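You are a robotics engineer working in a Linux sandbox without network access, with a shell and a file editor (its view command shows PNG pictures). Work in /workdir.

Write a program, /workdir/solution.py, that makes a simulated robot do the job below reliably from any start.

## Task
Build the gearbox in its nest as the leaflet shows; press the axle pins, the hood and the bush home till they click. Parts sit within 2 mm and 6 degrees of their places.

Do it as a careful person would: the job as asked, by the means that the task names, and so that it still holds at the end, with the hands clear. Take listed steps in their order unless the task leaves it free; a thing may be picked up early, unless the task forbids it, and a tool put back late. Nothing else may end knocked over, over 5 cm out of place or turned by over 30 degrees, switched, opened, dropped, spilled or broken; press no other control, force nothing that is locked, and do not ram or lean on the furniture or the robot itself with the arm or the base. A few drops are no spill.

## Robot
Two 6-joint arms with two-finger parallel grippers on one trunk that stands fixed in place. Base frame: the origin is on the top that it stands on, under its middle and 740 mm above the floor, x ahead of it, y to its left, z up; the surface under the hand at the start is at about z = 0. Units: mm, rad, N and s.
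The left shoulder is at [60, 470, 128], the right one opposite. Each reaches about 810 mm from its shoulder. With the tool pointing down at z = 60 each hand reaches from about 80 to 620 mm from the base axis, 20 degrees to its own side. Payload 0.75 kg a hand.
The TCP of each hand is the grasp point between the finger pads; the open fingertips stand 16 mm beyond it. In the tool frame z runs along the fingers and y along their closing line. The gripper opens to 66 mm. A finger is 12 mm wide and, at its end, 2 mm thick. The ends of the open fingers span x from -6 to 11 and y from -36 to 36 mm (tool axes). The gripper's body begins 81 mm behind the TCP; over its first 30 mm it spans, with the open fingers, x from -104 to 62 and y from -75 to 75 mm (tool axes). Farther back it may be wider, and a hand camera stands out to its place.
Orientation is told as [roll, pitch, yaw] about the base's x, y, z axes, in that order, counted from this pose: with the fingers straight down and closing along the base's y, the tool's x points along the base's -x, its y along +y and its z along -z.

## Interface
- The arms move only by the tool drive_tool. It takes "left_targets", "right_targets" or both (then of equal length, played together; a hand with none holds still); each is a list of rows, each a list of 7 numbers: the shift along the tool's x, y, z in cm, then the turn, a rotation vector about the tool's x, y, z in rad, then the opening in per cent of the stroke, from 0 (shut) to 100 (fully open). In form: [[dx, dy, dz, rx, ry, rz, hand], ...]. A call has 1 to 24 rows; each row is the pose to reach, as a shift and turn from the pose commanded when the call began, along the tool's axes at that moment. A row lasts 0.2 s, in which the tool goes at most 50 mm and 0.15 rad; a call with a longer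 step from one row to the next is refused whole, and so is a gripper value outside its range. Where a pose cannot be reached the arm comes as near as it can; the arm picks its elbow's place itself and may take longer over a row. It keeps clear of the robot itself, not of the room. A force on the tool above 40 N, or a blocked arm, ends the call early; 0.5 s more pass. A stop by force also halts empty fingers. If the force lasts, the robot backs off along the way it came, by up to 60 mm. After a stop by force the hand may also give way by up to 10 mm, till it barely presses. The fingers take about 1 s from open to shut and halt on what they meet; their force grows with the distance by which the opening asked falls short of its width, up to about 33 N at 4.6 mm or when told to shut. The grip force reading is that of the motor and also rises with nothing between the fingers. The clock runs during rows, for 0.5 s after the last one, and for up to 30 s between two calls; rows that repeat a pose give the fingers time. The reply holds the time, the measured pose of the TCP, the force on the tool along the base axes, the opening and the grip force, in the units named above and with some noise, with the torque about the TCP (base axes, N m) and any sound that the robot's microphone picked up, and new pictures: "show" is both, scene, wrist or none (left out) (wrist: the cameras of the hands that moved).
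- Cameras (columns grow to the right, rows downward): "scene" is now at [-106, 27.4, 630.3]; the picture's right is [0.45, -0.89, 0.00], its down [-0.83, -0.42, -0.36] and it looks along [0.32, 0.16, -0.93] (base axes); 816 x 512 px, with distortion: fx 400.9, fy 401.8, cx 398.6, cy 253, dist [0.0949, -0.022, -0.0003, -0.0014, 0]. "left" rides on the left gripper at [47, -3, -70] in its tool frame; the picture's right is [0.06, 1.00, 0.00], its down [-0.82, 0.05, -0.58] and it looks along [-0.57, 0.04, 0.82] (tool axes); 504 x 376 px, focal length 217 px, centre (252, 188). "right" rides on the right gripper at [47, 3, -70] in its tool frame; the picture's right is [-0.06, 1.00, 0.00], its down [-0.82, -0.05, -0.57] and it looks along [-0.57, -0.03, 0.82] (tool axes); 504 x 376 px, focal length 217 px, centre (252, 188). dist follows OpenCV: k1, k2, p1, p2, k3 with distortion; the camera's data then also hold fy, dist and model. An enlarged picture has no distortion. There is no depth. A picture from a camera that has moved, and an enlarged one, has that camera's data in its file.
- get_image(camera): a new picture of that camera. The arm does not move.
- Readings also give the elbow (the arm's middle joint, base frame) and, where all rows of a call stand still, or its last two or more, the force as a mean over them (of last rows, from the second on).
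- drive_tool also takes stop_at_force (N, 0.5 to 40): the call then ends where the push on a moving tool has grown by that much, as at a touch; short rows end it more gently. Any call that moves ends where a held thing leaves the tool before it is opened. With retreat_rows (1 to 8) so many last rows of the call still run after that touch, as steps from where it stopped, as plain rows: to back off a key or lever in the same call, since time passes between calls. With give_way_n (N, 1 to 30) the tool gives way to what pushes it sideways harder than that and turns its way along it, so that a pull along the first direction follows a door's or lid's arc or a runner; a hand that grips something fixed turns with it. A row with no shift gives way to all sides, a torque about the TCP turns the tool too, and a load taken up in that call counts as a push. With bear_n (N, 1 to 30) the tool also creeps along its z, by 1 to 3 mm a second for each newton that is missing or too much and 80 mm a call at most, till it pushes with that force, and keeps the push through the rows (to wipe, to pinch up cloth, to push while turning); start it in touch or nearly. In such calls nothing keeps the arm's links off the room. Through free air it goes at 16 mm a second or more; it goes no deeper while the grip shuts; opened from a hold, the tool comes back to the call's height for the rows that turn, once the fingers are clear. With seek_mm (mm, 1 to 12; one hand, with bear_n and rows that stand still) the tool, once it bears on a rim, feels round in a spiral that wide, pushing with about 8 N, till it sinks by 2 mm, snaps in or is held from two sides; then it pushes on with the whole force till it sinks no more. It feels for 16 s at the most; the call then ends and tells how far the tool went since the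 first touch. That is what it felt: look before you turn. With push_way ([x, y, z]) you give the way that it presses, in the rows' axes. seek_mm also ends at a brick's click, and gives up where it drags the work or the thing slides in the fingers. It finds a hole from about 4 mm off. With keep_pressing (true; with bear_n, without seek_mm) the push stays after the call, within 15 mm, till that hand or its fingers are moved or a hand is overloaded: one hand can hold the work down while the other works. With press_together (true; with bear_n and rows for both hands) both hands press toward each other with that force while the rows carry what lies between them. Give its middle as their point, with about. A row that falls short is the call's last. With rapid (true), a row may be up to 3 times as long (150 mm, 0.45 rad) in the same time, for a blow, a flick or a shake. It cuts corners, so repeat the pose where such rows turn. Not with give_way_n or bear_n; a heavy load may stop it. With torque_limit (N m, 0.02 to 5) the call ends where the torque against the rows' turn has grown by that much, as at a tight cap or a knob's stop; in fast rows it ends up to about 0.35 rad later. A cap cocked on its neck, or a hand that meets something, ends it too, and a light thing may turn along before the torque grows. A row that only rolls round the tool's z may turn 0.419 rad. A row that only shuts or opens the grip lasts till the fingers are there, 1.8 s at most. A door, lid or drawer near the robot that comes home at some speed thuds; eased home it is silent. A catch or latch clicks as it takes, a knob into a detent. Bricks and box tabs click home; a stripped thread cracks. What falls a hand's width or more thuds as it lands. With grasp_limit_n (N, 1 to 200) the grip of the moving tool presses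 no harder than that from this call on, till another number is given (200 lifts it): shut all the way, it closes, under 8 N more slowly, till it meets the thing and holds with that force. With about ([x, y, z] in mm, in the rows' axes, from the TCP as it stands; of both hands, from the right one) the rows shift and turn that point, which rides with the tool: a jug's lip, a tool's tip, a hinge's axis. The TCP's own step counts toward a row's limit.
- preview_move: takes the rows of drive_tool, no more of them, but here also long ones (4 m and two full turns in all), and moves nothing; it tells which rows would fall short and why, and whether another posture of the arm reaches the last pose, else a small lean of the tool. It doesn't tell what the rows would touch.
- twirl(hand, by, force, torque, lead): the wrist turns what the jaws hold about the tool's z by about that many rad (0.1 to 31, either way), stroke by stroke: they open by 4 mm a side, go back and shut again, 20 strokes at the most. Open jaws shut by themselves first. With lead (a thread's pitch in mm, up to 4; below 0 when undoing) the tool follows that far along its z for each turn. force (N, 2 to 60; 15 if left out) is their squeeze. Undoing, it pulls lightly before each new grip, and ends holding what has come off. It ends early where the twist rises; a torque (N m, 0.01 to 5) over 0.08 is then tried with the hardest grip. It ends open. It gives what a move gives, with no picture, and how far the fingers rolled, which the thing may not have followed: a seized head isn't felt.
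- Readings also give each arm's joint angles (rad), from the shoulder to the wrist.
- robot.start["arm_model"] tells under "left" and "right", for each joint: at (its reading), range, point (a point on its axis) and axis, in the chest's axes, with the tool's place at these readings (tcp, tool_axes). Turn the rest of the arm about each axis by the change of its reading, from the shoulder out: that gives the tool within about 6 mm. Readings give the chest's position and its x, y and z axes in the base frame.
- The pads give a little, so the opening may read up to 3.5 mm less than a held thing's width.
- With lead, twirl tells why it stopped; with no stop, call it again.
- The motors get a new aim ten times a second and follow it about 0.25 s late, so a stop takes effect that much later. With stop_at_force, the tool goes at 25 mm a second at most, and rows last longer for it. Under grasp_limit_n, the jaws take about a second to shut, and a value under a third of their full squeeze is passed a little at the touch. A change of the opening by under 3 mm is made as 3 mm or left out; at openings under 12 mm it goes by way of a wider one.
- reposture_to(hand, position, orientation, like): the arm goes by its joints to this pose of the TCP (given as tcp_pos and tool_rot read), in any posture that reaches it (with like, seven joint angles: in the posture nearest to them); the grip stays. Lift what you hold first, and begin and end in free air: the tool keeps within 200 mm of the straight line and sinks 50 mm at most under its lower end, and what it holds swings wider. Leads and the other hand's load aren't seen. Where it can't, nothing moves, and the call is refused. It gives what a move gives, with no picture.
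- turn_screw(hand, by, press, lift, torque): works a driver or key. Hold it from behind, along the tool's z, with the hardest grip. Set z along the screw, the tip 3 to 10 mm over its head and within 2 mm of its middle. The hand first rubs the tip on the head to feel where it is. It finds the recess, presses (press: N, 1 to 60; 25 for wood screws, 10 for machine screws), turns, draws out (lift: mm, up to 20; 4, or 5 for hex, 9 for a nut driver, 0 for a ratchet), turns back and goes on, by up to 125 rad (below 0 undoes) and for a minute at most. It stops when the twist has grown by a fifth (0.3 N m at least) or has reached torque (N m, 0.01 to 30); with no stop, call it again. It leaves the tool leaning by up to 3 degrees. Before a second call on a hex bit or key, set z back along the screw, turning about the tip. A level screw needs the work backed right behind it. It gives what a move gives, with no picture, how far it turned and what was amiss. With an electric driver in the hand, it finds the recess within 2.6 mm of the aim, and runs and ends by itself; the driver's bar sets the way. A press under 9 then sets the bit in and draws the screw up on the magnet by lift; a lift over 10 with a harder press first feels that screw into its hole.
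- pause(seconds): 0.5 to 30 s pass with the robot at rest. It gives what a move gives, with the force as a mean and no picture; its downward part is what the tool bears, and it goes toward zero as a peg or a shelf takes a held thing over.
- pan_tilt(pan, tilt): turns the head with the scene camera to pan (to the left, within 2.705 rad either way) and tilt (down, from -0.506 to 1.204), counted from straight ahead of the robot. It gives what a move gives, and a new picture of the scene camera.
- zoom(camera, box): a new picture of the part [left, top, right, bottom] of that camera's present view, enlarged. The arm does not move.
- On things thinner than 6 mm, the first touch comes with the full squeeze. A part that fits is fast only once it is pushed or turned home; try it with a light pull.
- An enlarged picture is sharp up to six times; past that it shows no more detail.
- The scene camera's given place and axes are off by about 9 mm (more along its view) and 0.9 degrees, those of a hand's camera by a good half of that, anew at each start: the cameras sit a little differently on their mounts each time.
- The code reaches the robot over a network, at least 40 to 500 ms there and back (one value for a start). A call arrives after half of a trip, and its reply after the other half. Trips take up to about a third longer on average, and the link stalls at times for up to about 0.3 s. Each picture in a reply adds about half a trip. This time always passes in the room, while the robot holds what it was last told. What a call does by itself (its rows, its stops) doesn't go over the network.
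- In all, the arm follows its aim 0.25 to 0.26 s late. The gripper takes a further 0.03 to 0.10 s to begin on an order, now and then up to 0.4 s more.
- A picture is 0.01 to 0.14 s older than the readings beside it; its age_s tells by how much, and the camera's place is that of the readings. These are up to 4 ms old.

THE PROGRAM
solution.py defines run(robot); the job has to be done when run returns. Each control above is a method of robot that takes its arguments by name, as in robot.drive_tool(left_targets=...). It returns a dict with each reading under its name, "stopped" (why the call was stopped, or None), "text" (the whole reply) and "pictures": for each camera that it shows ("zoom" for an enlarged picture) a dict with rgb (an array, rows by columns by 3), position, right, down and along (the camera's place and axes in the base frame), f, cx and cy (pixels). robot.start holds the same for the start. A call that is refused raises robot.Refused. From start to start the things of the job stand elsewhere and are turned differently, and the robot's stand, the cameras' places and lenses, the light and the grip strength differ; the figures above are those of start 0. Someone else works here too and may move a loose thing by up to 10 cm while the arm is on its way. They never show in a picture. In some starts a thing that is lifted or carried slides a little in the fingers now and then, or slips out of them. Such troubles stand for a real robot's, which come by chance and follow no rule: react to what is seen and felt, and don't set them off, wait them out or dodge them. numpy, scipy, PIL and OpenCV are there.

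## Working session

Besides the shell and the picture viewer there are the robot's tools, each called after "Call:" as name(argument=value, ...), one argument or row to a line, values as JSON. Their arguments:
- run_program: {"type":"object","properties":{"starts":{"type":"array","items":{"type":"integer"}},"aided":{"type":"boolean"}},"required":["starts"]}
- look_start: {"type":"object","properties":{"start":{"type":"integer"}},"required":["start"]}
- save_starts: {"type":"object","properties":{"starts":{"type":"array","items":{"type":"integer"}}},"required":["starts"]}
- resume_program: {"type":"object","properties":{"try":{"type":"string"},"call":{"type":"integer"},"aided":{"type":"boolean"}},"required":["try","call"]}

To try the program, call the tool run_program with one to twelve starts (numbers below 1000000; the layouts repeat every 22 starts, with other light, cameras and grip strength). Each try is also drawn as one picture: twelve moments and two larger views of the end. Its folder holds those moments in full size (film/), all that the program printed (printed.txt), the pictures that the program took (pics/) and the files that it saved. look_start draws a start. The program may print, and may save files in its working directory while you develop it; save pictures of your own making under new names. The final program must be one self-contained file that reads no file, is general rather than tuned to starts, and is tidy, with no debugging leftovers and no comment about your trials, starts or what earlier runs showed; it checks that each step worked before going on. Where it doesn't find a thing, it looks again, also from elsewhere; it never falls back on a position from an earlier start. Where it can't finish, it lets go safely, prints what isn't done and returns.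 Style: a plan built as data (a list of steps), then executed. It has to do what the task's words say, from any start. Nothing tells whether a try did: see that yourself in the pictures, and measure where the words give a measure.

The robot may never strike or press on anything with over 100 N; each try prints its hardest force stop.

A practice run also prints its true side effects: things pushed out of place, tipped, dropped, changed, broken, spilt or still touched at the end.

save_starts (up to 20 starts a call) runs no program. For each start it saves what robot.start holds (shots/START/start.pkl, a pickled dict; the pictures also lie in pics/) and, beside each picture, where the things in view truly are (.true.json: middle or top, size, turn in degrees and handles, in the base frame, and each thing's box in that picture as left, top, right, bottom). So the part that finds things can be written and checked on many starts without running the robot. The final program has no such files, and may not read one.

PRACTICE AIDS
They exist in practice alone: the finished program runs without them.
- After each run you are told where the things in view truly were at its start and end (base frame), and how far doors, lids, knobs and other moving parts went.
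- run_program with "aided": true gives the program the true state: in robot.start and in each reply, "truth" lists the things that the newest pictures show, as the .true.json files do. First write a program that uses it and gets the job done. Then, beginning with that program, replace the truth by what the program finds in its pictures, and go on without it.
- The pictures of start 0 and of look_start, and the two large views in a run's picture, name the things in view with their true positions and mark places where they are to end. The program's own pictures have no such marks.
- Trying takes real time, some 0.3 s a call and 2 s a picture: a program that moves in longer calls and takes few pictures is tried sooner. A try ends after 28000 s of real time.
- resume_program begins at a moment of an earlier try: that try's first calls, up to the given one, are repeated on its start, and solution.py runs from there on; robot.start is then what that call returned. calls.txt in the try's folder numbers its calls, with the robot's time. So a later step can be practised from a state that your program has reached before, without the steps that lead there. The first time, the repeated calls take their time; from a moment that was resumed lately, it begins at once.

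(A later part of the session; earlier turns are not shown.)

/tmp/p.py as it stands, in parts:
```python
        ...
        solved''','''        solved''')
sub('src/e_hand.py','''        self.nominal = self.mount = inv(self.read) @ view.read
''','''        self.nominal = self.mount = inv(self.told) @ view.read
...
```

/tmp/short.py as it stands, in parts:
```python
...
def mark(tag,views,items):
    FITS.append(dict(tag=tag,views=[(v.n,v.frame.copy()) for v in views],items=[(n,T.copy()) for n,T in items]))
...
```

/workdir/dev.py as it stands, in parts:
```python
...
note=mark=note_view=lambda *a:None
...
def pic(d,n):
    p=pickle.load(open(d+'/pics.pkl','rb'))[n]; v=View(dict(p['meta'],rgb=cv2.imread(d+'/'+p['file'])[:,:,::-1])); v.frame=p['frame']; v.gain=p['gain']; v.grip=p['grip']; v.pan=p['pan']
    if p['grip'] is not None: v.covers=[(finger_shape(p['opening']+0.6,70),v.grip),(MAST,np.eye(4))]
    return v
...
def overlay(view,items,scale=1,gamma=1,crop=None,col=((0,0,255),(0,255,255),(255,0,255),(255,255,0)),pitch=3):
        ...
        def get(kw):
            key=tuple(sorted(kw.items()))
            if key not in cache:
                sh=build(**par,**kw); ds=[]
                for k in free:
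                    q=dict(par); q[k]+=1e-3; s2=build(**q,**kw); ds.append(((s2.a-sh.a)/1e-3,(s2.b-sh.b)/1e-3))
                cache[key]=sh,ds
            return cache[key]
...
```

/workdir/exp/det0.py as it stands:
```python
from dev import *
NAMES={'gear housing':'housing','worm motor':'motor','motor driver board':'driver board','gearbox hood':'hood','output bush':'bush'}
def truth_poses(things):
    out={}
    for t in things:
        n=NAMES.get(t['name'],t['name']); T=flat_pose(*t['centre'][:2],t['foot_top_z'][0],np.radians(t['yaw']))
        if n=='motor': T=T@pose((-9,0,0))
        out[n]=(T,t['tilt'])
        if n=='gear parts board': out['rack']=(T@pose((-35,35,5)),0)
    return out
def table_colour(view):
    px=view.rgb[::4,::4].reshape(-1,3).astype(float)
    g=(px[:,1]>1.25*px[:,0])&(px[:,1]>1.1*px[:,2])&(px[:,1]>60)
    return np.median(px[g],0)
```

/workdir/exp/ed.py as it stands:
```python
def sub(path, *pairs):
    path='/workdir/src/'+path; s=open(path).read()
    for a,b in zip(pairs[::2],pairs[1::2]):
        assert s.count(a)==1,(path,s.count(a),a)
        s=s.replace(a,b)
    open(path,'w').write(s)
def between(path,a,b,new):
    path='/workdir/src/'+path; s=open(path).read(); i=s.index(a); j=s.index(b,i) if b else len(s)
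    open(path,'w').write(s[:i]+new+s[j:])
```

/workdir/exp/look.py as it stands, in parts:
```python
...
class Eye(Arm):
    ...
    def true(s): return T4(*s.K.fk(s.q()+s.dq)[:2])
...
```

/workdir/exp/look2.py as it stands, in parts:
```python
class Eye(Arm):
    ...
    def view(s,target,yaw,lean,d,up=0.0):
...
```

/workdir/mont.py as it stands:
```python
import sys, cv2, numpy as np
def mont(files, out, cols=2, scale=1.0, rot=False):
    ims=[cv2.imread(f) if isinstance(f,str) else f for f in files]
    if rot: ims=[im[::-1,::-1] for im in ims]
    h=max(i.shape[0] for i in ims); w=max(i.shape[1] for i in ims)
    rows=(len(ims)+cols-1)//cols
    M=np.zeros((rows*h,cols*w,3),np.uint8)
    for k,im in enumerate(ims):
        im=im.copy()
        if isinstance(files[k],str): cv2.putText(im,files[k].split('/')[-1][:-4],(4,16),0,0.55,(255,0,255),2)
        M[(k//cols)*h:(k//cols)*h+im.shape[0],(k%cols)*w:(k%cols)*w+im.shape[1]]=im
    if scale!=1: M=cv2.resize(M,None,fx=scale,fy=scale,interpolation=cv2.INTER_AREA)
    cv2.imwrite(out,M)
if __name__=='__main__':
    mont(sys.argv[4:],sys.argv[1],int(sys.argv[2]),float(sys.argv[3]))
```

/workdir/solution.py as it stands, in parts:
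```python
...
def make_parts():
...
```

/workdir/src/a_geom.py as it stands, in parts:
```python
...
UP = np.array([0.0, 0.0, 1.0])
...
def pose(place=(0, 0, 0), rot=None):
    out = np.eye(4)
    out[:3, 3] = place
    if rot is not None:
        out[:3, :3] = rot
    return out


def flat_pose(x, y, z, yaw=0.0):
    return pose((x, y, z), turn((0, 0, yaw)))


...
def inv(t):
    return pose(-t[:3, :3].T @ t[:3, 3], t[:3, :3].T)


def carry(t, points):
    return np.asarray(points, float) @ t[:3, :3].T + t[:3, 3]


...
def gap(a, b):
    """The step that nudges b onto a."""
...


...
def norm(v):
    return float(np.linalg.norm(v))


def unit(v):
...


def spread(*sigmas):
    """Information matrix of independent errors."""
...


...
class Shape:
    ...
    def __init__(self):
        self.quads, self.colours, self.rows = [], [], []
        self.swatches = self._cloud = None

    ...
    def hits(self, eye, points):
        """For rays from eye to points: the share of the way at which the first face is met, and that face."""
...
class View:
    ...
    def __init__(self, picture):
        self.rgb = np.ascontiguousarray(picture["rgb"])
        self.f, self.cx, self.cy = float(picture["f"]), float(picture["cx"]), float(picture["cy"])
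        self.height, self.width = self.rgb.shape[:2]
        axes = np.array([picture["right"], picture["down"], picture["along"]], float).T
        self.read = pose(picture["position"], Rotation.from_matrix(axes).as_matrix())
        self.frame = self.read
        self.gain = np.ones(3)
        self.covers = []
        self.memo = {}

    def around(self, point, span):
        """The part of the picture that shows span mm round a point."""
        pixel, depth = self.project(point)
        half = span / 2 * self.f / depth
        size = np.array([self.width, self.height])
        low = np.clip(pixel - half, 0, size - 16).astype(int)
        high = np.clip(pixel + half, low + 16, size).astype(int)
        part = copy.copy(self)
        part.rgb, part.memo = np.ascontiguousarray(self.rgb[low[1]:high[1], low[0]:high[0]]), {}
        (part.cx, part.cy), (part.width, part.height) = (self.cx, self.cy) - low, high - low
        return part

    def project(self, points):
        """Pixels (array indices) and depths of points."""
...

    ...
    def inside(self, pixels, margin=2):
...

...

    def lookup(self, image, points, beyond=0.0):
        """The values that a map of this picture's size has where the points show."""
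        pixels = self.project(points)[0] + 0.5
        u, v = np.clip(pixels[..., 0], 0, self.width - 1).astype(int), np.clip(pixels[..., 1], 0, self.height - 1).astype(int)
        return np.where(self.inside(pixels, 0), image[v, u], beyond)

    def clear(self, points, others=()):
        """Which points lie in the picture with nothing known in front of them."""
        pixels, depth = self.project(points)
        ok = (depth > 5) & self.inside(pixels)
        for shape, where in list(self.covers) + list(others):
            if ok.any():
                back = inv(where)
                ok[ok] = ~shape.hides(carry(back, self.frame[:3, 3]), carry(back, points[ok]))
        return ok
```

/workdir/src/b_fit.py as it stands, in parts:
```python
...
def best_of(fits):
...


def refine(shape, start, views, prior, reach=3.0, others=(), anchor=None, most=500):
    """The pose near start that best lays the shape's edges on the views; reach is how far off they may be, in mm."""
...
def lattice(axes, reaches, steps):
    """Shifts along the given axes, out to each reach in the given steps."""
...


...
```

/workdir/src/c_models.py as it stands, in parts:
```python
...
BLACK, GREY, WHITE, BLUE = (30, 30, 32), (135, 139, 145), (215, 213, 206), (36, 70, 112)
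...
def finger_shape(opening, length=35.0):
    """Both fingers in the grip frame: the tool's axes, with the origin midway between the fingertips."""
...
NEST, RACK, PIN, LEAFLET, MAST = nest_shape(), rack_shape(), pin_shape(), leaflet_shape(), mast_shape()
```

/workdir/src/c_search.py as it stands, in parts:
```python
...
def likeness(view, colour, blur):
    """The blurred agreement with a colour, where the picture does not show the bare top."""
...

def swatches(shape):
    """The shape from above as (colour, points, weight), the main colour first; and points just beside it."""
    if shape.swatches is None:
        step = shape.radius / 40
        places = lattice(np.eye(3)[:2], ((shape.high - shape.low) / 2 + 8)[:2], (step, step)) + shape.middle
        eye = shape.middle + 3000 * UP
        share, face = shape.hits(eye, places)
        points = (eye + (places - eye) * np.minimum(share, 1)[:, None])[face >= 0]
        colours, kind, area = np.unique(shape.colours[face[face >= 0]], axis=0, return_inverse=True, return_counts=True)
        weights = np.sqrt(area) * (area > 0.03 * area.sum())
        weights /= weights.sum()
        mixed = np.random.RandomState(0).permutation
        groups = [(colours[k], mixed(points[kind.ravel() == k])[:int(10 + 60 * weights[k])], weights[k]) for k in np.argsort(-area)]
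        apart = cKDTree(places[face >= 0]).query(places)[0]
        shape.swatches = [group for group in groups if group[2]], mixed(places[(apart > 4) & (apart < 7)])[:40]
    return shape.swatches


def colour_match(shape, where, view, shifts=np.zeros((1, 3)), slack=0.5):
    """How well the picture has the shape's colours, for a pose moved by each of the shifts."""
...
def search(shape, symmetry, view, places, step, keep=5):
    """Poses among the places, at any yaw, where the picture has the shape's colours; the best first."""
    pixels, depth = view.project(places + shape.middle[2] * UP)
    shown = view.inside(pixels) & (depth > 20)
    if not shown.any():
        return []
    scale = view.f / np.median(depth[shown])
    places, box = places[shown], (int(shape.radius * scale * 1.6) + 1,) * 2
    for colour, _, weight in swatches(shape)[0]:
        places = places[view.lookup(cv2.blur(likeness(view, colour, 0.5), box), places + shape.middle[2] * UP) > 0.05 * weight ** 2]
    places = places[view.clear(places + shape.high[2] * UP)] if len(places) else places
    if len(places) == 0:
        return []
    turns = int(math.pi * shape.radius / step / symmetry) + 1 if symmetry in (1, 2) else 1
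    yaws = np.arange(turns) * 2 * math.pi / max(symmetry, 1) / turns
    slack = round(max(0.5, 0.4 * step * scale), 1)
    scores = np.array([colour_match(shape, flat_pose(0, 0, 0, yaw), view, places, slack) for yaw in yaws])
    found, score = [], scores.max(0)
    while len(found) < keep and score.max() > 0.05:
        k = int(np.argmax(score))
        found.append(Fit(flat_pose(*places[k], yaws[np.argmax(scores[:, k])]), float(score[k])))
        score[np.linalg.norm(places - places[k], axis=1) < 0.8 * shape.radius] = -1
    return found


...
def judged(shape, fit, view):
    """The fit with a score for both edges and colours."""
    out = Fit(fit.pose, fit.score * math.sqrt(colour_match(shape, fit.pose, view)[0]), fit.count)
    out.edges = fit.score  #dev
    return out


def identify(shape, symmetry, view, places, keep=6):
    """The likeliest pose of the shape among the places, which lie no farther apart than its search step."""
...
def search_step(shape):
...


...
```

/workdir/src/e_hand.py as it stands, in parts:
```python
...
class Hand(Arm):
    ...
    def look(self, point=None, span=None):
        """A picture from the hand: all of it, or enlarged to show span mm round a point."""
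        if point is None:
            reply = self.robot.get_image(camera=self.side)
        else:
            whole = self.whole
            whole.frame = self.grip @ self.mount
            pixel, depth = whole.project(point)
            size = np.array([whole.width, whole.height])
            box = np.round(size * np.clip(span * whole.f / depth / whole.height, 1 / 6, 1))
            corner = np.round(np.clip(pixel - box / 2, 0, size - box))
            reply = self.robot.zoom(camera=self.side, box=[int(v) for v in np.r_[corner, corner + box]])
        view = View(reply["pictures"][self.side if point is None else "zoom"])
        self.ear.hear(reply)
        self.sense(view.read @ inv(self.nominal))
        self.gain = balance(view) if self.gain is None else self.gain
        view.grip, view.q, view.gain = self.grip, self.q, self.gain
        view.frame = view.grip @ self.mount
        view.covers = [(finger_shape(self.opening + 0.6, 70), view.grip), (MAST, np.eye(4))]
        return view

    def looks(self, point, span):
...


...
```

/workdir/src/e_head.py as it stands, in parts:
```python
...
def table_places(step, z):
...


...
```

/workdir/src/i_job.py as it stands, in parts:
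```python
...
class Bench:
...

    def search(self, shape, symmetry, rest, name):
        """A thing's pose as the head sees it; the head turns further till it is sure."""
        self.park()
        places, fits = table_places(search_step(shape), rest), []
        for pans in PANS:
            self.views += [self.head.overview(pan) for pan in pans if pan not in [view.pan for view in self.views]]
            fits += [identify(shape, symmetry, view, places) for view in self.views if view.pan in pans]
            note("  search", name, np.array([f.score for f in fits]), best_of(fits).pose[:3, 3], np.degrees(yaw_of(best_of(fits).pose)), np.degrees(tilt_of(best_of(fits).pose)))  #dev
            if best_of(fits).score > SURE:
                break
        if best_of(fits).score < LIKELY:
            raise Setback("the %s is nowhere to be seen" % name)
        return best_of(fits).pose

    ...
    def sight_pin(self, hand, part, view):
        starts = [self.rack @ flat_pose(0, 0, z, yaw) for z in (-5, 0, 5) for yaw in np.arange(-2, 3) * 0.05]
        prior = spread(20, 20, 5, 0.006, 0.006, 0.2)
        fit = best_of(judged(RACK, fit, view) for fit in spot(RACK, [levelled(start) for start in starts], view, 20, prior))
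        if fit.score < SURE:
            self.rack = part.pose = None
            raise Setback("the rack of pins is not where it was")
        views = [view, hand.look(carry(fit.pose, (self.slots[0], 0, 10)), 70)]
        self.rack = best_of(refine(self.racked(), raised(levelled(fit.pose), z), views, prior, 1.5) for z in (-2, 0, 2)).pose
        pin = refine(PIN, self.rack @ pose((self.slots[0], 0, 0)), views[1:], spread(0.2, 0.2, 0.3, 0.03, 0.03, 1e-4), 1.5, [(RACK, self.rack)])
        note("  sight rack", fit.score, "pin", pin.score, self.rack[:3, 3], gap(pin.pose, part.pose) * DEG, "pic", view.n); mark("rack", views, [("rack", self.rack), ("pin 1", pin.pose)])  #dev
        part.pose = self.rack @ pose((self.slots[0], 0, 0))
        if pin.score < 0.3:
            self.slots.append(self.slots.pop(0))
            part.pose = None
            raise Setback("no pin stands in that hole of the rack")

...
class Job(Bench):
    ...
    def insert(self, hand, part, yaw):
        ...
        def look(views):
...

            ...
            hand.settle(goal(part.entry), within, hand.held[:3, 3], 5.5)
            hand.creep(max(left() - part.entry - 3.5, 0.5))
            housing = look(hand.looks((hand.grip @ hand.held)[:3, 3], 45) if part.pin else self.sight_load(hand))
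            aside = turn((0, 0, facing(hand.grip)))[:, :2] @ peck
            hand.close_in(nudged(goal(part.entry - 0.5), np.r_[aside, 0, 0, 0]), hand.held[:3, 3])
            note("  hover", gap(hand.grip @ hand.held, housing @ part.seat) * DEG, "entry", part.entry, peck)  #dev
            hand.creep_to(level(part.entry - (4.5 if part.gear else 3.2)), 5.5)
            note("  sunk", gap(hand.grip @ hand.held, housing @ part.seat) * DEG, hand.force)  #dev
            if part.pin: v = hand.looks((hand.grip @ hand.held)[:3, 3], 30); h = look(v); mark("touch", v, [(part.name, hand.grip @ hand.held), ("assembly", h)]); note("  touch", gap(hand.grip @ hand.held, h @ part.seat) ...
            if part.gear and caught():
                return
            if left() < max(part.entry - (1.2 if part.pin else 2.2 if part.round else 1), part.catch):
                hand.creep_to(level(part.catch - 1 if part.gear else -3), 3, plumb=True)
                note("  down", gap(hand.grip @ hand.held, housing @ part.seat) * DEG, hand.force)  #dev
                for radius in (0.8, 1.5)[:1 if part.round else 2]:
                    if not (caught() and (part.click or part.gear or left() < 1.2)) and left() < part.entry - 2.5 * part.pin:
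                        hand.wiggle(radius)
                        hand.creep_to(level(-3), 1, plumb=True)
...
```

```bash
cd /workdir && sed -i "s#'src/#'#g" /tmp/p.py && ./r /tmp/p.py && sed -i 's/inv(self.read) @ view.read/inv(self.told) @ view.read/' src/e_hand.py && grep -n "told" src/*.py; sed -n 283,292p runs/028_start103/out.txt | cut -c1-200; sed -n 366,384p runs/028_start100/out.txt | cut -c1-200;  sed -n 36,56p runs/028_start100/out.txt | cut -c1-200; sed -n 388,404p runs/028_start97/out.txt | cut -c1-200
```

```text
src/d_arm.py:91:        self.told = pose(reply[self.side + "_tcp_pos"], tool) @ TCP_TO_TIP
src/d_arm.py:92:        self.sense(pose(self.told[:3, 3] + self.bias[:3] + tool @ self.bias[3:], tool))
src/e_hand.py:28:        self.nominal = self.mount = inv(self.told) @ view.read
src/e_hand.py:72:        self.pairs.append((np.c_[np.eye(3), read[:3, :3]], read[:3, 3] - self.told[:3, 3]))
SETBACK the rack of pins is not where it was
  search rack of pins [0.94 0.94] [197.23 223.55   3.34] 73.72 0.55
  plan left 0.01 pitch 0.0 shift [0. 0.] twist [-5.89  7.18]
SETBACK the rack of pins is not where it was
  search rack of pins [0.93 0.94] [197.22 223.51   3.36] 73.7 0.65
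  plan left 0.01 pitch 0.0 shift [0. 0.] twist [-5.9   7.18]
  sight rack 0.34 pin 0.82 [197.98 222.01   3.92] [ 0.74 -1.44  0.34 -0.01  0.76  0.08] pic 152
  plan left 0.01 pitch 0.0 shift [0. 0.] twist [-5.8   7.18]
  again 0.82 [-0.2  -0.08  0.42 -0.14  0.23 -0.05] pic 155
      settle [ 1.93 -1.99 -3.8  -0.92 -0.33  0.03]
      creep 3.32 0.0 [139.73 -25.54]
  down [ 0.28 -0.05  0.32 -0.92  0.13 -0.06] [-1.3 -6.1  8.1]
  asm 0.47 912 [-0.34 -1.55 -0.01  0.03 -0.48 -0.11]
  seat 0.74 654 [-0.31  0.08  0.42 -0.76 -0.21  0.06] pic 163
== set the driver board on its studs call 511 clock 617.6
  plan right 0.66 pitch 0.0 shift [0. 0.] twist [ 20.87 -81.63]
  sight driver board [0.13 0.12 0.08] 0.88 0.26 [200.69  13.62   5.33] 29.16 [-29.17  19.31   5.04  -7.35  27.99  -1.51] pic 164
  plan right 4.0 pitch 12.03 shift [0. 0.] twist [13.74 98.37]
  again 0.09 [ 1.25 -2.28  2.91  0.54  0.04  2.58] pic 167
SETBACK the driver board has moved
  plan left 2.32 pitch 0.0 shift [0. 0.] twist [-20.29  84.59]
  sight driver board [0.11 0.1  0.1 ] 0.28 0.08 [191.68   4.2   20.51] 19.36 [ -9.01  -9.42  15.18  -8.51 -31.63  19.07] pic 168
SETBACK the driver board is not where it was
  search driver board [0.63 0.67] [215.94 -60.19   4.42] -1.72 1.21
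  plan right 0.65 pitch 0.0 shift [0. 0.] twist [ 19.12 -81.63]
  sight driver board [0.72 0.71 0.71] 0.82 0.64 [218.1  -60.68  -0.46] 0.11 [ 2.17 -0.49 -4.87  0.7  -0.95 -0.3 ] pic 190
  plan right 0.65 pitch 0.0 shift [0. 0.] twist [ 19.1  -81.63]
  again 0.81 [-0.04  0.21  0.33 -0.01  0.13  0.18] pic 193
      settle [ 0.55 -0.75  0.96  0.28  0.16  0.08]
  shut 10.9 [-0.58 -0.49  0.25  0.28 -0.02 -0.07]
  held 0.76 456 [ 0.77  0.06 -0.07 -0.21 -0.2  -0.22] pic 65
      settle [ 1.11 -0.81 -9.09 -1.05 -0.55 -0.34]
      settle [ 1.91 -1.77 -0.81  0.08 -0.23  0.12]
ASIDE output gear
  plan left 0.02 pitch 0.0 shift [0. 0.] twist [-2.04  6.56]
  sight output gear [0.27 0.26 0.26] 0.29 0.23 [89.39 86.4   0.4 ] 19.35 [ -2.37  -7.09  -6.75 -17.18  -5.04  13.04] pic 66
  plan left 3.82 pitch 12.03 shift [0. 0.] twist [-62.79   6.56]
  again 0.27 [-2.19  0.61 -0.19 -1.3  -0.74 -0.75] pic 69
SETBACK the output gear has moved
ASIDE output gear
  plan left 3.82 pitch 12.03 shift [0. 0.] twist [-62.79   6.56]
  sight output gear [0.26 0.24 0.23] 0.31 0.23 [86.48 88.97  3.24] 17.04 [-2.91  2.57  2.84  1.79  2.6  -0.16] pic 70
  plan left 0.95 pitch 0.0 shift [0. 0.] twist [-62.21  21.56]
  again 0.24 [-0.84 -0.87 -0.25  0.57 -0.12  1.35] pic 73
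SETBACK the output gear has moved
ASIDE output gear
  plan left 0.91 pitch 0.0 shift [0. 0.] twist [-62.21   6.56]
  sight output gear [0.28 0.24 0.24] 0.7 0.42 [89.77 92.04 10.76] 40.4 [  3.29   3.08   7.52   9.54 -35.44  15.7 ] pic 74
  plan left 3.56 pitch 24.06 shift [0. 0.] twist [-73.32   6.56]
  again 0.65 [-0.31  0.55 -0.63  0.08  0.18 -0.05] pic 77
  down [ 0.62 -0.05  0.79 -0.79  1.61 -0.01] [-1.5 -8.7  9.9]
  asm 0.45 914 [ 1.25  0.36 -0.72 -0.13  0.18 -0.23]
  seat 0.72 592 [ 0.1   0.02  1.86 -0.53 -0.02  0.32] pic 145
== set the driver board on its studs call 469 clock 619.0
  plan left 0.71 pitch 0.0 shift [0. 0.] twist [-19.55  84.68]
  sight driver board [0.21 0.11 0.07] 0.8 0.23 [199.6   -9.66   9.53] 31.36 [-28.48 -24.02  11.3   13.85  27.07   6.59] pic 146
  plan left 4.55 pitch 24.06 shift [0. 0.] twist [ -5.2  -95.32]
  again 0.07 [-2.41  0.27  0.33  0.1  -0.16  1.09] pic 149
SETBACK the driver board has moved
  plan right 2.45 pitch 12.03 shift [0. 0.] twist [-69.58   7.36]
  sight driver board [0.22 0.18 0.17] 0.69 0.19 [228.75 -27.6    3.42] 14.35 [ 29.16 -17.94  -6.11  -3.93 -22.49 -18.98] pic 150
SETBACK the driver board is not where it was
  search driver board [0.62 0.67] [221.85 -41.47   2.87] 158.11 0.68
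  plan right 0.63 pitch 0.0 shift [0. 0.] twist [ -1.19 -82.64]
  sight driver board [0.61 0.61 0.6 ] 0.79 0.62 [224.36 -41.67  -1.26] 0.24 [ 2.51 -0.2  -4.13 -0.57  0.04 -0.56] pic 172
  plan right 0.63 pitch 0.0 shift [0. 0.] twist [ -1.46 -82.64]
  again 0.78 [-0.14 -0.11 -0.17 -0.16 -0.08  0.07] pic 175
```

```bash
cd /workdir && cat > /tmp/t.py <<'E'
from dev import *
d='runs/028_start103'; P=pickle.load(open(d+'/pics.pkl','rb'))
v=pic(d,152); T=flat_pose(197.98,222.01,3.92,math.radians(73.7))
f=refine(RACK,T,[v],spread(20, 20, 5, 0.006, 0.006, 0.2)); print(f.score,f.count,colour_match(RACK,f.pose,v))
cv2.imwrite('v/a.png',np.hstack([overlay(v,[(RACK,f.pose)],1),(255*np.dstack([likeness(v,WHITE,0.5)]*3)).astype(np.uint8)]))
E
./r /tmp/t.py
```

```text
0.5128245303487844 75 [0.4]
```

View /workdir/v/a.png

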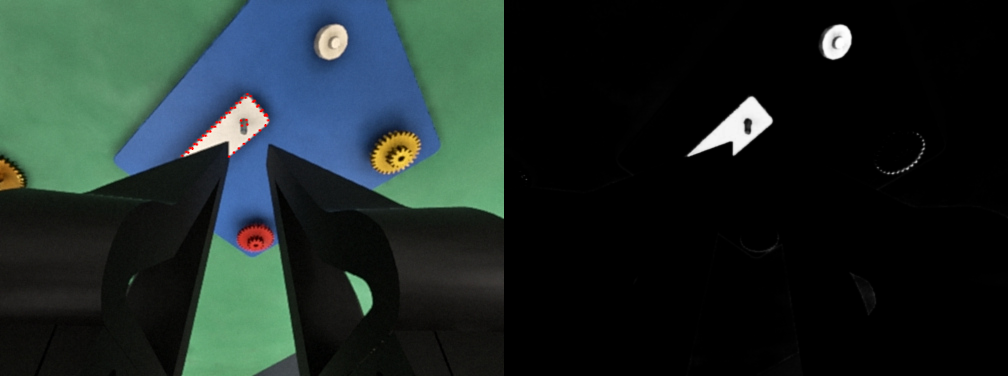

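```bash
cd /workdir && cat exp/det1.py; cat exp/ed.py; cat exp/show.py; ls shots | head -40 | tr '\n' ' '; python3 -c "
import json;d=json.load(open('shots/97/pics/000_scene.true.json'));print(json.dumps(d)[:1500])"
```

```text
from det0 import *
parts=make_parts(); SH={n:(p.shape,p.symmetry) for n,p in parts.items() if not n.startswith('pin')}; SH['rack']=(rack_shape(),2)
def cases(starts=range(44,55)):
    for s in starts:
        d=glob.glob(f'runs/*_start{s}')[0]
        P=pickle.load(open(d+'/pics.pkl','rb')); TP=truth_poses(json.load(open(d+'/truth.json')).values())
        for p in P:
            if p['q'] is not None and isinstance(p['q'],tuple) and p['q'][0]=='top':
                v=View(dict(p['meta'],rgb=cv2.imread(d+'/'+p['file'])[:,:,::-1])); v.gain=p['q'][2]
                yield f"{s}{'+' if p['q'][1]>0 else '-'}",v,TP
if __name__=='__main__':
  res={}; t0=time.time()
  for tag,v,TP in cases():
    for n,(sh,sym) in SH.items():
        if n not in TP: continue
        T=TP[n][0]
        if not v.inside(v.project(carry(T,sh.middle))[0],15): continue
        step=max(2.,sh.radius/12)
        z=13 if n in('white gear','red gear','yellow gear') else 3
        places=lattice(np.eye(3)[:2],(330,420),(step,step))+[80,0,z]
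        places=places[((places[:,0]>-55)|(places[:,1]>140))&(places[:,0]<380)]
        f=search(sh,sym,v,places,step,6)
        r=[k for k,x in enumerate(f) if norm(gap(x.pose,T)[:2])<(38 if sh.radius>30 else 30)]
        rank=r[0] if r else 9
        others=[x.score for k,x in enumerate(f) if k not in r]
        res.setdefault(n,[]).append((tag,rank,f[rank].score if r else 0,max(others,default=0),np.degrees(wrap((yaw_of(f[rank].pose)-yaw_of(T))*sym)/sym) if r and sym in(1,2) else 0))
  print(time.time()-t0)
  for n,r in res.items():
    a=np.array([x[1:] for x in r]); print(n,len(r),'true',np.percentile(a[:,1],[0,10,50]),'false',np.percentile(a[:,2],[50,90,100]),[(x[0],x[1]) for x in r if x[1]],'yaw',[(x[0],round(x[4])) for x in r if abs(x[4])>20])
def sub(path, *pairs):
    path='/workdir/src/'+path; s=open(path).read()
    for a,b in zip(pairs[::2],pairs[1::2]):
        assert s.count(a)==1,(path,s.count(a),a)
        s=s.replace(a,b)
    open(path,'w').write(s)
def between(path,a,b,new):
    path='/workdir/src/'+path; s=open(path).read(); i=s.index(a); j=s.index(b,i) if b else len(s)
    open(path,'w').write(s[:i]+new+s[j:])
from dev import *
# usage: show.py run n1 n2 ...  (prefix o = with overlay of the fit that used it)
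d=glob.glob('runs/*'+sys.argv[1])[-1] if not sys.argv[1].startswith('runs') else sys.argv[1]
d=sorted(glob.glob('runs/*'+sys.argv[1]))[-1]
P=pickle.load(open(d+'/pics.pkl','rb')); F=pickle.load(open(d+'/fits.pkl','rb')); parts=make_parts()
SH={n:p.shape for n,p in parts.items()}; SH.update(nest=NEST,rack=RACK,assembly=parts['housing'].shape)
ims=[]
for a in sys.argv[2:]:
    n=int(a.lstrip('o')); v=pic(d,n); items=[]
    if a[0]=='o':
        for f in F:
            if n in [k for k,_ in f['views']]: items=[(SH[k],T) for k,T in f['items']]
    im=overlay(v,items,1,0.65,pitch=4)
    if im.shape[1]>600: im=cv2.resize(im,None,fx=504/im.shape[1],fy=504/im.shape[1],interpolation=cv2.INTER_AREA)
    cv2.putText(im,a,(4,16),0,0.55,(255,0,255),2); ims.append(im)
mont(ims,'v/a.png',3 if len(ims)>4 else 2)
0 1 10 103 11 12 13 14 15 16 17 18 19 2 20 21 3 4 5 6 7 8 9 97 98 {"time_s": 0.0, "things": [{"name": "gear housing", "centre": [59.0, -207.0, 20.0], "size": [132.0, 58.0, 29.0], "yaw": -24.0, "tilt": 0, "foot_top_z": [5.0, 34.0], "box": [502, 263, 565, 348]}, {"name": "white gear", "centre": [169.0, 222.0, 18.0], "size": [26.0, 26.0, 10.0], "yaw": 88.0, "tilt": 0, "foot_top_z": [13.0, 23.0], "box": [282, 217, 298, 232]}, {"name": "yellow gear", "centre": [171.0, 282.0, 18.0], "size": [28.0, 28.0, 10.0], "yaw": 88.0, "tilt": 0, "foot_top_z": [13.0, 23.0], "box": [247, 212, 265, 228]}, {"name": "red gear", "centre": [167.0, 162.0, 18.0], "size": [30.0, 30.0, 10.0], "yaw": 88.0, "tilt": 0, "foot_top_z": [13.0, 23.0], "box": [314, 220, 333, 236]}, {"name": "output gear", "centre": [-21.0, 129.0, 10.0], "size": [36.0, 36.0, 20.0], "yaw": -83.0, "tilt": 0, "foot_top_z": [0.0, 20.0], "box": [316, 325, 340, 349]}, {"name": "worm motor", "centre": [89.0, -338.0, 8.0], "size": [44.0, 20.0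, 15.0], "yaw": 43.0, "tilt": 0, "foot_top_z": [0.0, 15.0], "box": [600, 283, 629, 308]}, {"name": "motor driver board", "centre": [174.0, 83.0, 18.0], "size": [30.0, 16.0, 13.0], "yaw": 2.0, "tilt": 21, "foot_top_z": [6.0, 29.0], "box": [363, 222, 373, 236]}, {"name": "gearbox hood", "centre": [-46.0, 233.0, 10.0], "size": [132.0, 58.0, 20.0], "yaw": 6.0, "tilt": 0, "foot_top_z": [0.0, 21.0], "box": [232, 305, 283, 393]}, {"name": "output bush", "centre": [195.0, -198.0, 11.0], "size": [25.0, 25.0, 11.0], "yaw": 46.0, "tilt": 0, "foot_top_z": [5.0, 16.0], "box": [5
```

```bash
cd /workdir && ./r exp/show.py 028_start100 o164 o165 o66 o67
```

```text
(no output)
```

View /workdir/v/a.png

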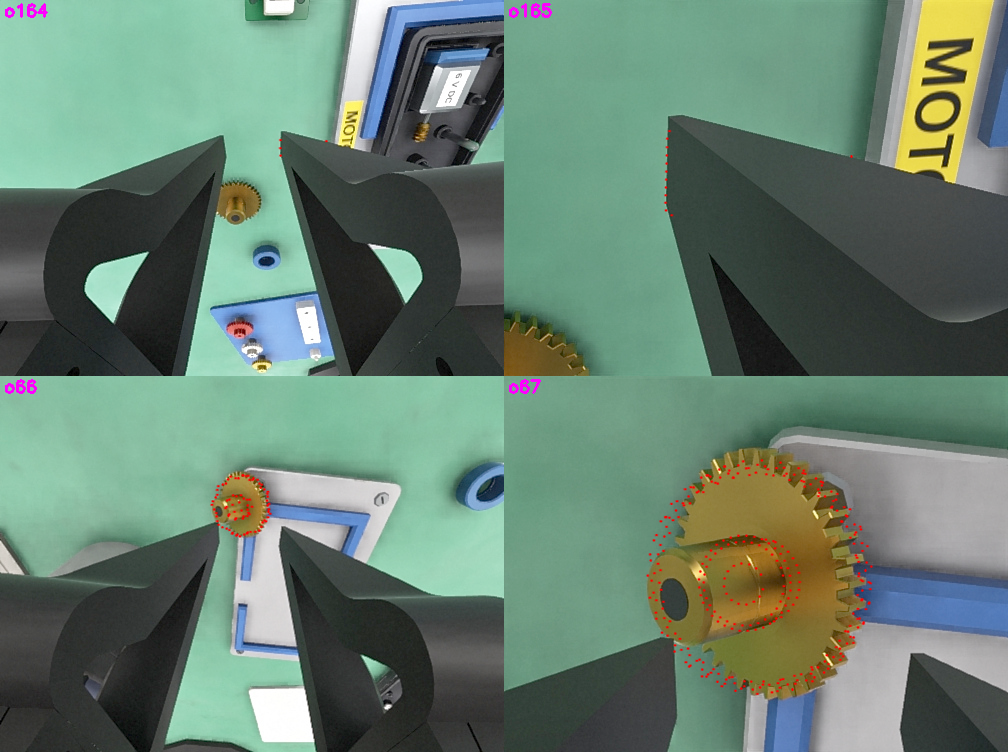

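```bash
cd /workdir && cat > /tmp/p.py <<'E'
from ed import *
between('c_search.py','def swatches(','def search(','''def swatches(shape, sight=UP):
    """The shape seen from a direction, as (colour, points, weight) with the main colour first; and points just beside it."""
    key = tuple(np.round(4 * sight))
    if key not in shape.swatches:
        sight, step = unit(np.array(key)), shape.radius / 30
        places = lattice(np.linalg.svd(sight[None])[2][1:], (shape.radius + 8,) * 2, (step, step)) + shape.middle
        eye = shape.middle + 3000 * sight
        share, face = shape.hits(eye, places)
        points = (eye + (places - eye) * np.minimum(share, 1)[:, None])[face >= 0]
        colours, kind, area = np.unique(shape.colours[face[face >= 0]], axis=0, return_inverse=True, return_counts=True)
        weights = np.sqrt(area) * (area > 0.03 * area.sum())
        weights /= weights.sum()
        mixed = np.random.RandomState(0).permutation
        groups = [(colours[k], mixed(points[kind.ravel() == k])[:int(10 + 60 * weights[k])], weights[k]) for k in np.argsort(-area)]
        apart = cKDTree(places[face >= 0]).query(places)[0]
        shape.swatches[key] = [group for group in groups if group[2]], mixed(places[(apart > 3) & (apart < 6)])[:40]
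    return shape.swatches[key]


def colour_match(shape, where, view, shifts=np.zeros((1, 3)), slack=0.5, sight=None):
    """How well the picture has the shape's colours, for a pose moved by each of the shifts."""

    def found(colour, points):
        cells, shown = view.cells(carry(where, points)[None] + shifts[:, None])
        shown &= ~view.hidden[cells]
        return (likeness(view, colour, slack)[cells] * shown).sum(1) / (0.9 * shown.sum(1) + 0.1 * len(points))

    groups, beside = swatches(shape, unit(carry(inv(where), view.frame[:3, 3]) - shape.middle) if sight is None else sight)
    score = np.prod([(found(colour, points) + 0.03) ** weight for colour, points, weight in groups], 0)
    return score * (1 - 0.9 * found(groups[0][0], beside))


''')
sub('c_search.py','view, places, slack) for yaw','view, places, slack, UP) for yaw',
'fit.score * math.sqrt(colour_match(shape, fit.pose, view)[0]), fit.count)','fit.score * fit.count / (fit.count + 5) * math.sqrt(colour_match(shape, fit.pose, view)[0]), fit.count)')
sub('a_geom.py','self.swatches = self._cloud = None','self.swatches, self._cloud = {}, None',
'''        self.covers = []
''','''        self.covers, self.hidden = [], np.zeros((self.height, self.width), bool)
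''','''        (part.cx, part.cy), (part.width''','''        part.hidden = self.hidden[low[1]:high[1], low[0]:high[0]]
        (part.cx, part.cy), (part.width''')
between('a_geom.py','    def lookup(','    def clear(','''    def cells(self, points):
        """The rows and columns where points show, and which of them do."""
        pixels = self.project(points)[0] + 0.5
        u, v = np.clip(pixels[..., 0], 0, self.width - 1).astype(int), np.clip(pixels[..., 1], 0, self.height - 1).astype(int)
        return (v, u), self.inside(pixels, 0)

    def lookup(self, image, points):
        """The values that a map of this picture's size has where the points show."""
        cells, shown = self.cells(points)
        return image[cells] * shown

    def cover(self, shape, where):
        """Notes a thing that stands in front of all else."""
        self.covers = self.covers + [(shape, where)]
        mask = np.zeros(self.hidden.shape, np.uint8)
        for corners in self.project(carry(where, shape.quads))[0]:
            cv2.fillConvexPoly(mask, np.round(corners).astype(np.int32), 1)
        self.hidden = self.hidden | (mask > 0)

''')
sub('e_hand.py','''        view.covers = [(finger_shape(self.opening + 0.6, 70), view.grip), (MAST, np.eye(4))]
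''','''        view.covers = [(MAST, np.eye(4))]
        view.cover(finger_shape(self.opening + 0.6, 70), view.grip)
''')
sub('i_job.py','''            if part.pin: v = hand.looks((hand.grip @ hand.held)[:3, 3], 30); h = look(v); mark("touch", v, [(part.name, hand.grip @ hand.held), ("assembly", h)]); note("  touch", gap(hand.grip @ hand.held, h @ part.seat)[:3], "pic", v[-1].n)  #dev
''','')
E
./r /tmp/p.py; sed -i "s/    if p\['grip'\] is not None: v.covers=.*/    if p['grip'] is not None: v.covers=[(MAST,np.eye(4))]; v.cover(finger_shape(p['opening']+0.6,70),v.grip)/" exp/dev.py
cat > /tmp/t.py <<'E'
from dev import *
# regression of the head search and first hand sights on recorded runs
import re
parts=make_parts()
for d in sorted(glob.glob('runs/028*'))[:8]:
    P=pickle.load(open(d+'/pics.pkl','rb')); F=pickle.load(open(d+'/fits.pkl','rb'))
    out=[]
    for f in F:
        if f['tag'] in('sight','rack'):
            n,T=f['items'][0]; sh=RACK if n=='rack' else parts[n].shape; v=pic(d,f['views'][0][0]); v.frame=f['views'][0][1]
            fit=refine(sh,T,[v],spread(1,1,1,.01,.01,.01),1); out.append('%s %.2f/%.2f'%(n[:3],judged(sh,fit,v).score,colour_match(sh,fit.pose,v)[0]))
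    print(d[5:],' '.join(out))
    tops=[pic(d,i) for i,p in enumerate(P) if p.get('pan') is not None][:2]
    out=[]
    for n,p in list(parts.items())+[('rack',None)]:
        if n.startswith('pin'): continue
        sh,sym,rest=(RACK,2,5) if p is None else (p.shape,p.symmetry,p.rest)
        for v in tops: v.covers=[(MAST,np.eye(4))]
        f=best_of(identify(sh,sym,v,table_places(search_step(sh),rest)) for v in tops)
        m=re.search(r'search %s.*? \[([^\]]*)\] \[([^\]]*)\]'%n,open(d+'/out.txt').read())
        old=np.array(m[2].split(),float) if m else None
        out.append('%s %.2f(%.2f)%s'%(n[:3],f.score,max(map(float,m[1].split())) if m else 0,'' if m and norm(old[:2]-f.pose[:2,3])<25 else ' MOVED'))
    print('    head',' '.join(out),flush=True)
E
./r /tmp/t.py
```

```text
028_start100 dri 0.57/0.50 out 0.24/0.64 out 0.24/0.49 out 0.44/0.66 hou 0.50/0.61 rac 0.75/0.71 rac 0.80/0.79 rac 0.58/0.55 mot 0.41/0.50 dri 0.00/0.07 dri 0.09/0.07 dri 0.68/0.66 whi 0.62/0.80 yel 0.48/0.56 red 0.44/0.55 out 0.47/0.74 hoo 0.73/0.66 bus 0.58/0.77
    head hou 0.61(0.59) mot 0.36(0.39) dri 0.63(0.70) out 0.30(0.33) hoo 0.73(0.77) bus 0.60(0.76) whi 0.61(0.67) yel 0.48(0.56) red 0.47(0.51) rac 0.80(0.94)
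028_start102 hou 0.45/0.52 hou 0.48/0.65 rac 0.71/0.65 rac 0.78/0.79 rac 0.55/0.50 mot 0.43/0.52 dri 0.63/0.59 whi 0.64/0.86 yel 0.56/0.72 red 0.39/0.61 out 0.40/0.69 hoo 0.59/0.44 bus 0.65/0.79
    head hou 0.59(0.62) mot 0.45(0.48) MOVED dri 0.56(0.48) MOVED out 0.34(0.44) MOVED hoo 0.78(0.80) MOVED bus 0.59(0.74) whi 0.58(0.61) MOVED yel 0.48(0.55) MOVED red 0.38(0.44) rac 0.89(0.92) MOVED
028_start103 hou 0.43/0.46 rac 0.62/0.81 rac 0.46/0.57 rac 0.30/0.34 mot 0.53/0.61 dri 0.66/0.67 whi 0.58/0.74 yel 0.42/0.53 red 0.41/0.61 out 0.41/0.61 hoo 0.75/0.65 bus 0.58/0.63
    head hou 0.54(0.57) mot 0.46(0.55) dri 0.62(0.54) out 0.49(0.54) hoo 0.70(0.76) bus 0.60(0.74) whi 0.60(0.67) yel 0.49(0.54) red 0.48(0.52) rac 0.82(0.90)
028_start104 dri 0.51/0.39 hou 0.49/0.61 rac 0.77/0.72 rac 0.83/0.84 rac 0.60/0.56 mot 0.46/0.63 dri 0.59/0.56 whi 0.63/0.85 yel 0.51/0.66 red 0.43/0.54 red 0.16/0.25 red 0.20/0.39 red 0.16/0.28 red 0.15/0.26
    head hou 0.60(0.63) mot 0.45(0.52) dri 0.66(0.70) out 0.49(0.53) hoo 0.73(0.60) bus 0.65(0.77) whi 0.62(0.64) yel 0.52(0.56) red 0.46(0.49) rac 0.83(0.92)
028_start95 hou 0.48/0.55 rac 0.77/0.73 rac 0.87/0.94 rac 0.72/0.72 mot 0.49/0.59 mot 0.45/0.62 dri 0.63/0.64 whi 0.67/0.84 yel 0.61/0.70 red 0.43/0.56 out 0.43/0.62 hoo 0.61/0.42 bus 0.59/0.88
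    head hou 0.52(0.49) mot 0.50(0.53) dri 0.64(0.64) out 0.45(0.44) hoo 0.72(0.77) bus 0.61(0.76) whi 0.67(0.67) yel 0.54(0.60) red 0.47(0.53) rac 0.87(0.94)
028_start97 dri 0.53/0.50 hou 0.44/0.59 rac 0.74/0.70 rac 0.84/0.93 rac 0.76/0.75 mot 0.34/0.55 dri 0.00/0.07 dri 0.20/0.08 dri 0.58/0.65 whi 0.60/0.75 yel 0.49/0.48 red 0.42/0.46 out 0.49/0.71 hoo 0.68/0.54 bus 0.54/0.58
    head hou 0.59(0.61) mot 0.50(0.55) dri 0.47(0.44) out 0.48(0.51) hoo 0.76(0.77) bus 0.62(0.79) whi 0.63(0.67) yel 0.56(0.57) red 0.48(0.50) rac 0.86(0.90)
028_start98 dri 0.49/0.40 hou 0.40/0.49 rac 0.74/0.67 rac 0.84/0.93 rac 0.72/0.72
    head hou 0.57(0.53) mot 0.42(0.38) dri 0.64(0.72) out 0.43(0.52) hoo 0.77(0.78) bus 0.59(0.68) whi 0.63(0.68) yel 0.45(0.55) red 0.42(0.47) rac 0.80(0.92)
028_start99 hou 0.55/0.57 hou 0.54/0.57 rac 0.59/0.85 rac 0.47/0.56 rac 0.32/0.36 mot 0.45/0.63 dri 0.47/0.40 whi 0.62/0.83 yel 0.52/0.56 red 0.45/0.56 out 0.47/0.67 hoo 0.71/0.60 bus 0.66/0.89
    head hou 0.62(0.66) mot 0.52(0.59) dri 0.56(0.60) out 0.39(0.49) hoo 0.78(0.80) bus 0.64(0.80) whi 0.64(0.69) yel 0.47(0.53) red 0.42(0.47) rac 0.80(0.93)sed: can't read exp/dev.py: No such file or directory
```

```bash
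cd /workdir && sed -i "s/    if p\['grip'\] is not None: v.covers=.*/    if p['grip'] is not None: v.covers=[(MAST,np.eye(4))]; v.cover(finger_shape(p['opening']+0.6,70),v.grip)/" dev.py && sed -i '/tops=\[/,$d' /tmp/t.py && ./r /tmp/t.py | cut -c1-330
```

```text
028_start100 dri 0.57/0.50 out 0.24/0.64 out 0.25/0.56 out 0.44/0.66 hou 0.50/0.61 rac 0.75/0.71 rac 0.85/0.90 rac 0.65/0.68 mot 0.41/0.50 dri 0.00/0.03 dri 0.09/0.07 dri 0.68/0.66 whi 0.62/0.80 yel 0.48/0.56 red 0.44/0.55 out 0.47/0.74 hoo 0.73/0.66 bus 0.58/0.77
028_start102 hou 0.46/0.53 hou 0.48/0.65 rac 0.71/0.65 rac 0.84/0.92 rac 0.63/0.66 mot 0.43/0.52 dri 0.63/0.59 whi 0.64/0.88 yel 0.56/0.72 red 0.39/0.61 out 0.40/0.69 hoo 0.59/0.44 bus 0.65/0.79
028_start103 hou 0.44/0.47 rac 0.62/0.81 rac 0.52/0.74 rac 0.41/0.64 mot 0.53/0.61 dri 0.66/0.67 whi 0.59/0.75 yel 0.42/0.53 red 0.41/0.61 out 0.41/0.61 hoo 0.75/0.65 bus 0.58/0.63
028_start104 dri 0.51/0.39 hou 0.49/0.61 rac 0.77/0.72 rac 0.87/0.91 rac 0.66/0.68 mot 0.46/0.63 dri 0.59/0.56 whi 0.63/0.85 yel 0.51/0.66 red 0.43/0.54 red 0.17/0.26 red 0.20/0.39 red 0.16/0.27 red 0.16/0.28
028_start95 hou 0.48/0.55 rac 0.77/0.73 rac 0.86/0.93 rac 0.71/0.70 mot 0.49/0.59 mot 0.45/0.62 dri 0.63/0.64 whi 0.67/0.84 yel 0.61/0.70 red 0.43/0.57 out 0.43/0.62 hoo 0.61/0.42 bus 0.59/0.88
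028_start97 dri 0.53/0.50 hou 0.44/0.59 rac 0.74/0.70 rac 0.85/0.96 rac 0.75/0.74 mot 0.33/0.55 dri 0.00/0.05 dri 0.12/0.03 dri 0.58/0.65 whi 0.60/0.75 yel 0.49/0.48 red 0.42/0.46 out 0.49/0.71 hoo 0.68/0.54 bus 0.54/0.58
028_start98 dri 0.49/0.40 hou 0.40/0.49 rac 0.74/0.67 rac 0.85/0.95 rac 0.71/0.70
028_start99 hou 0.55/0.57 hou 0.54/0.57 rac 0.59/0.85 rac 0.54/0.73 rac 0.43/0.66 mot 0.45/0.63 dri 0.47/0.40 whi 0.61/0.80 yel 0.52/0.56 red 0.45/0.56 out 0.47/0.67 hoo 0.71/0.60 bus 0.66/0.89
```

```bash
cd /workdir && sed -i '/best_of(judged(RACK, fit, view)/{n;s/fit.score < SURE/fit.score < LIKELY/}' src/i_job.py && grep -n "judged(RACK" -A1 src/i_job.py && ./build exp/devlog.py
```

```text
162:        fit = best_of(judged(RACK, fit, view) for fit in spot(RACK, [levelled(start) for start in starts], view, 20, prior))
163-        if fit.score < LIKELY:
```

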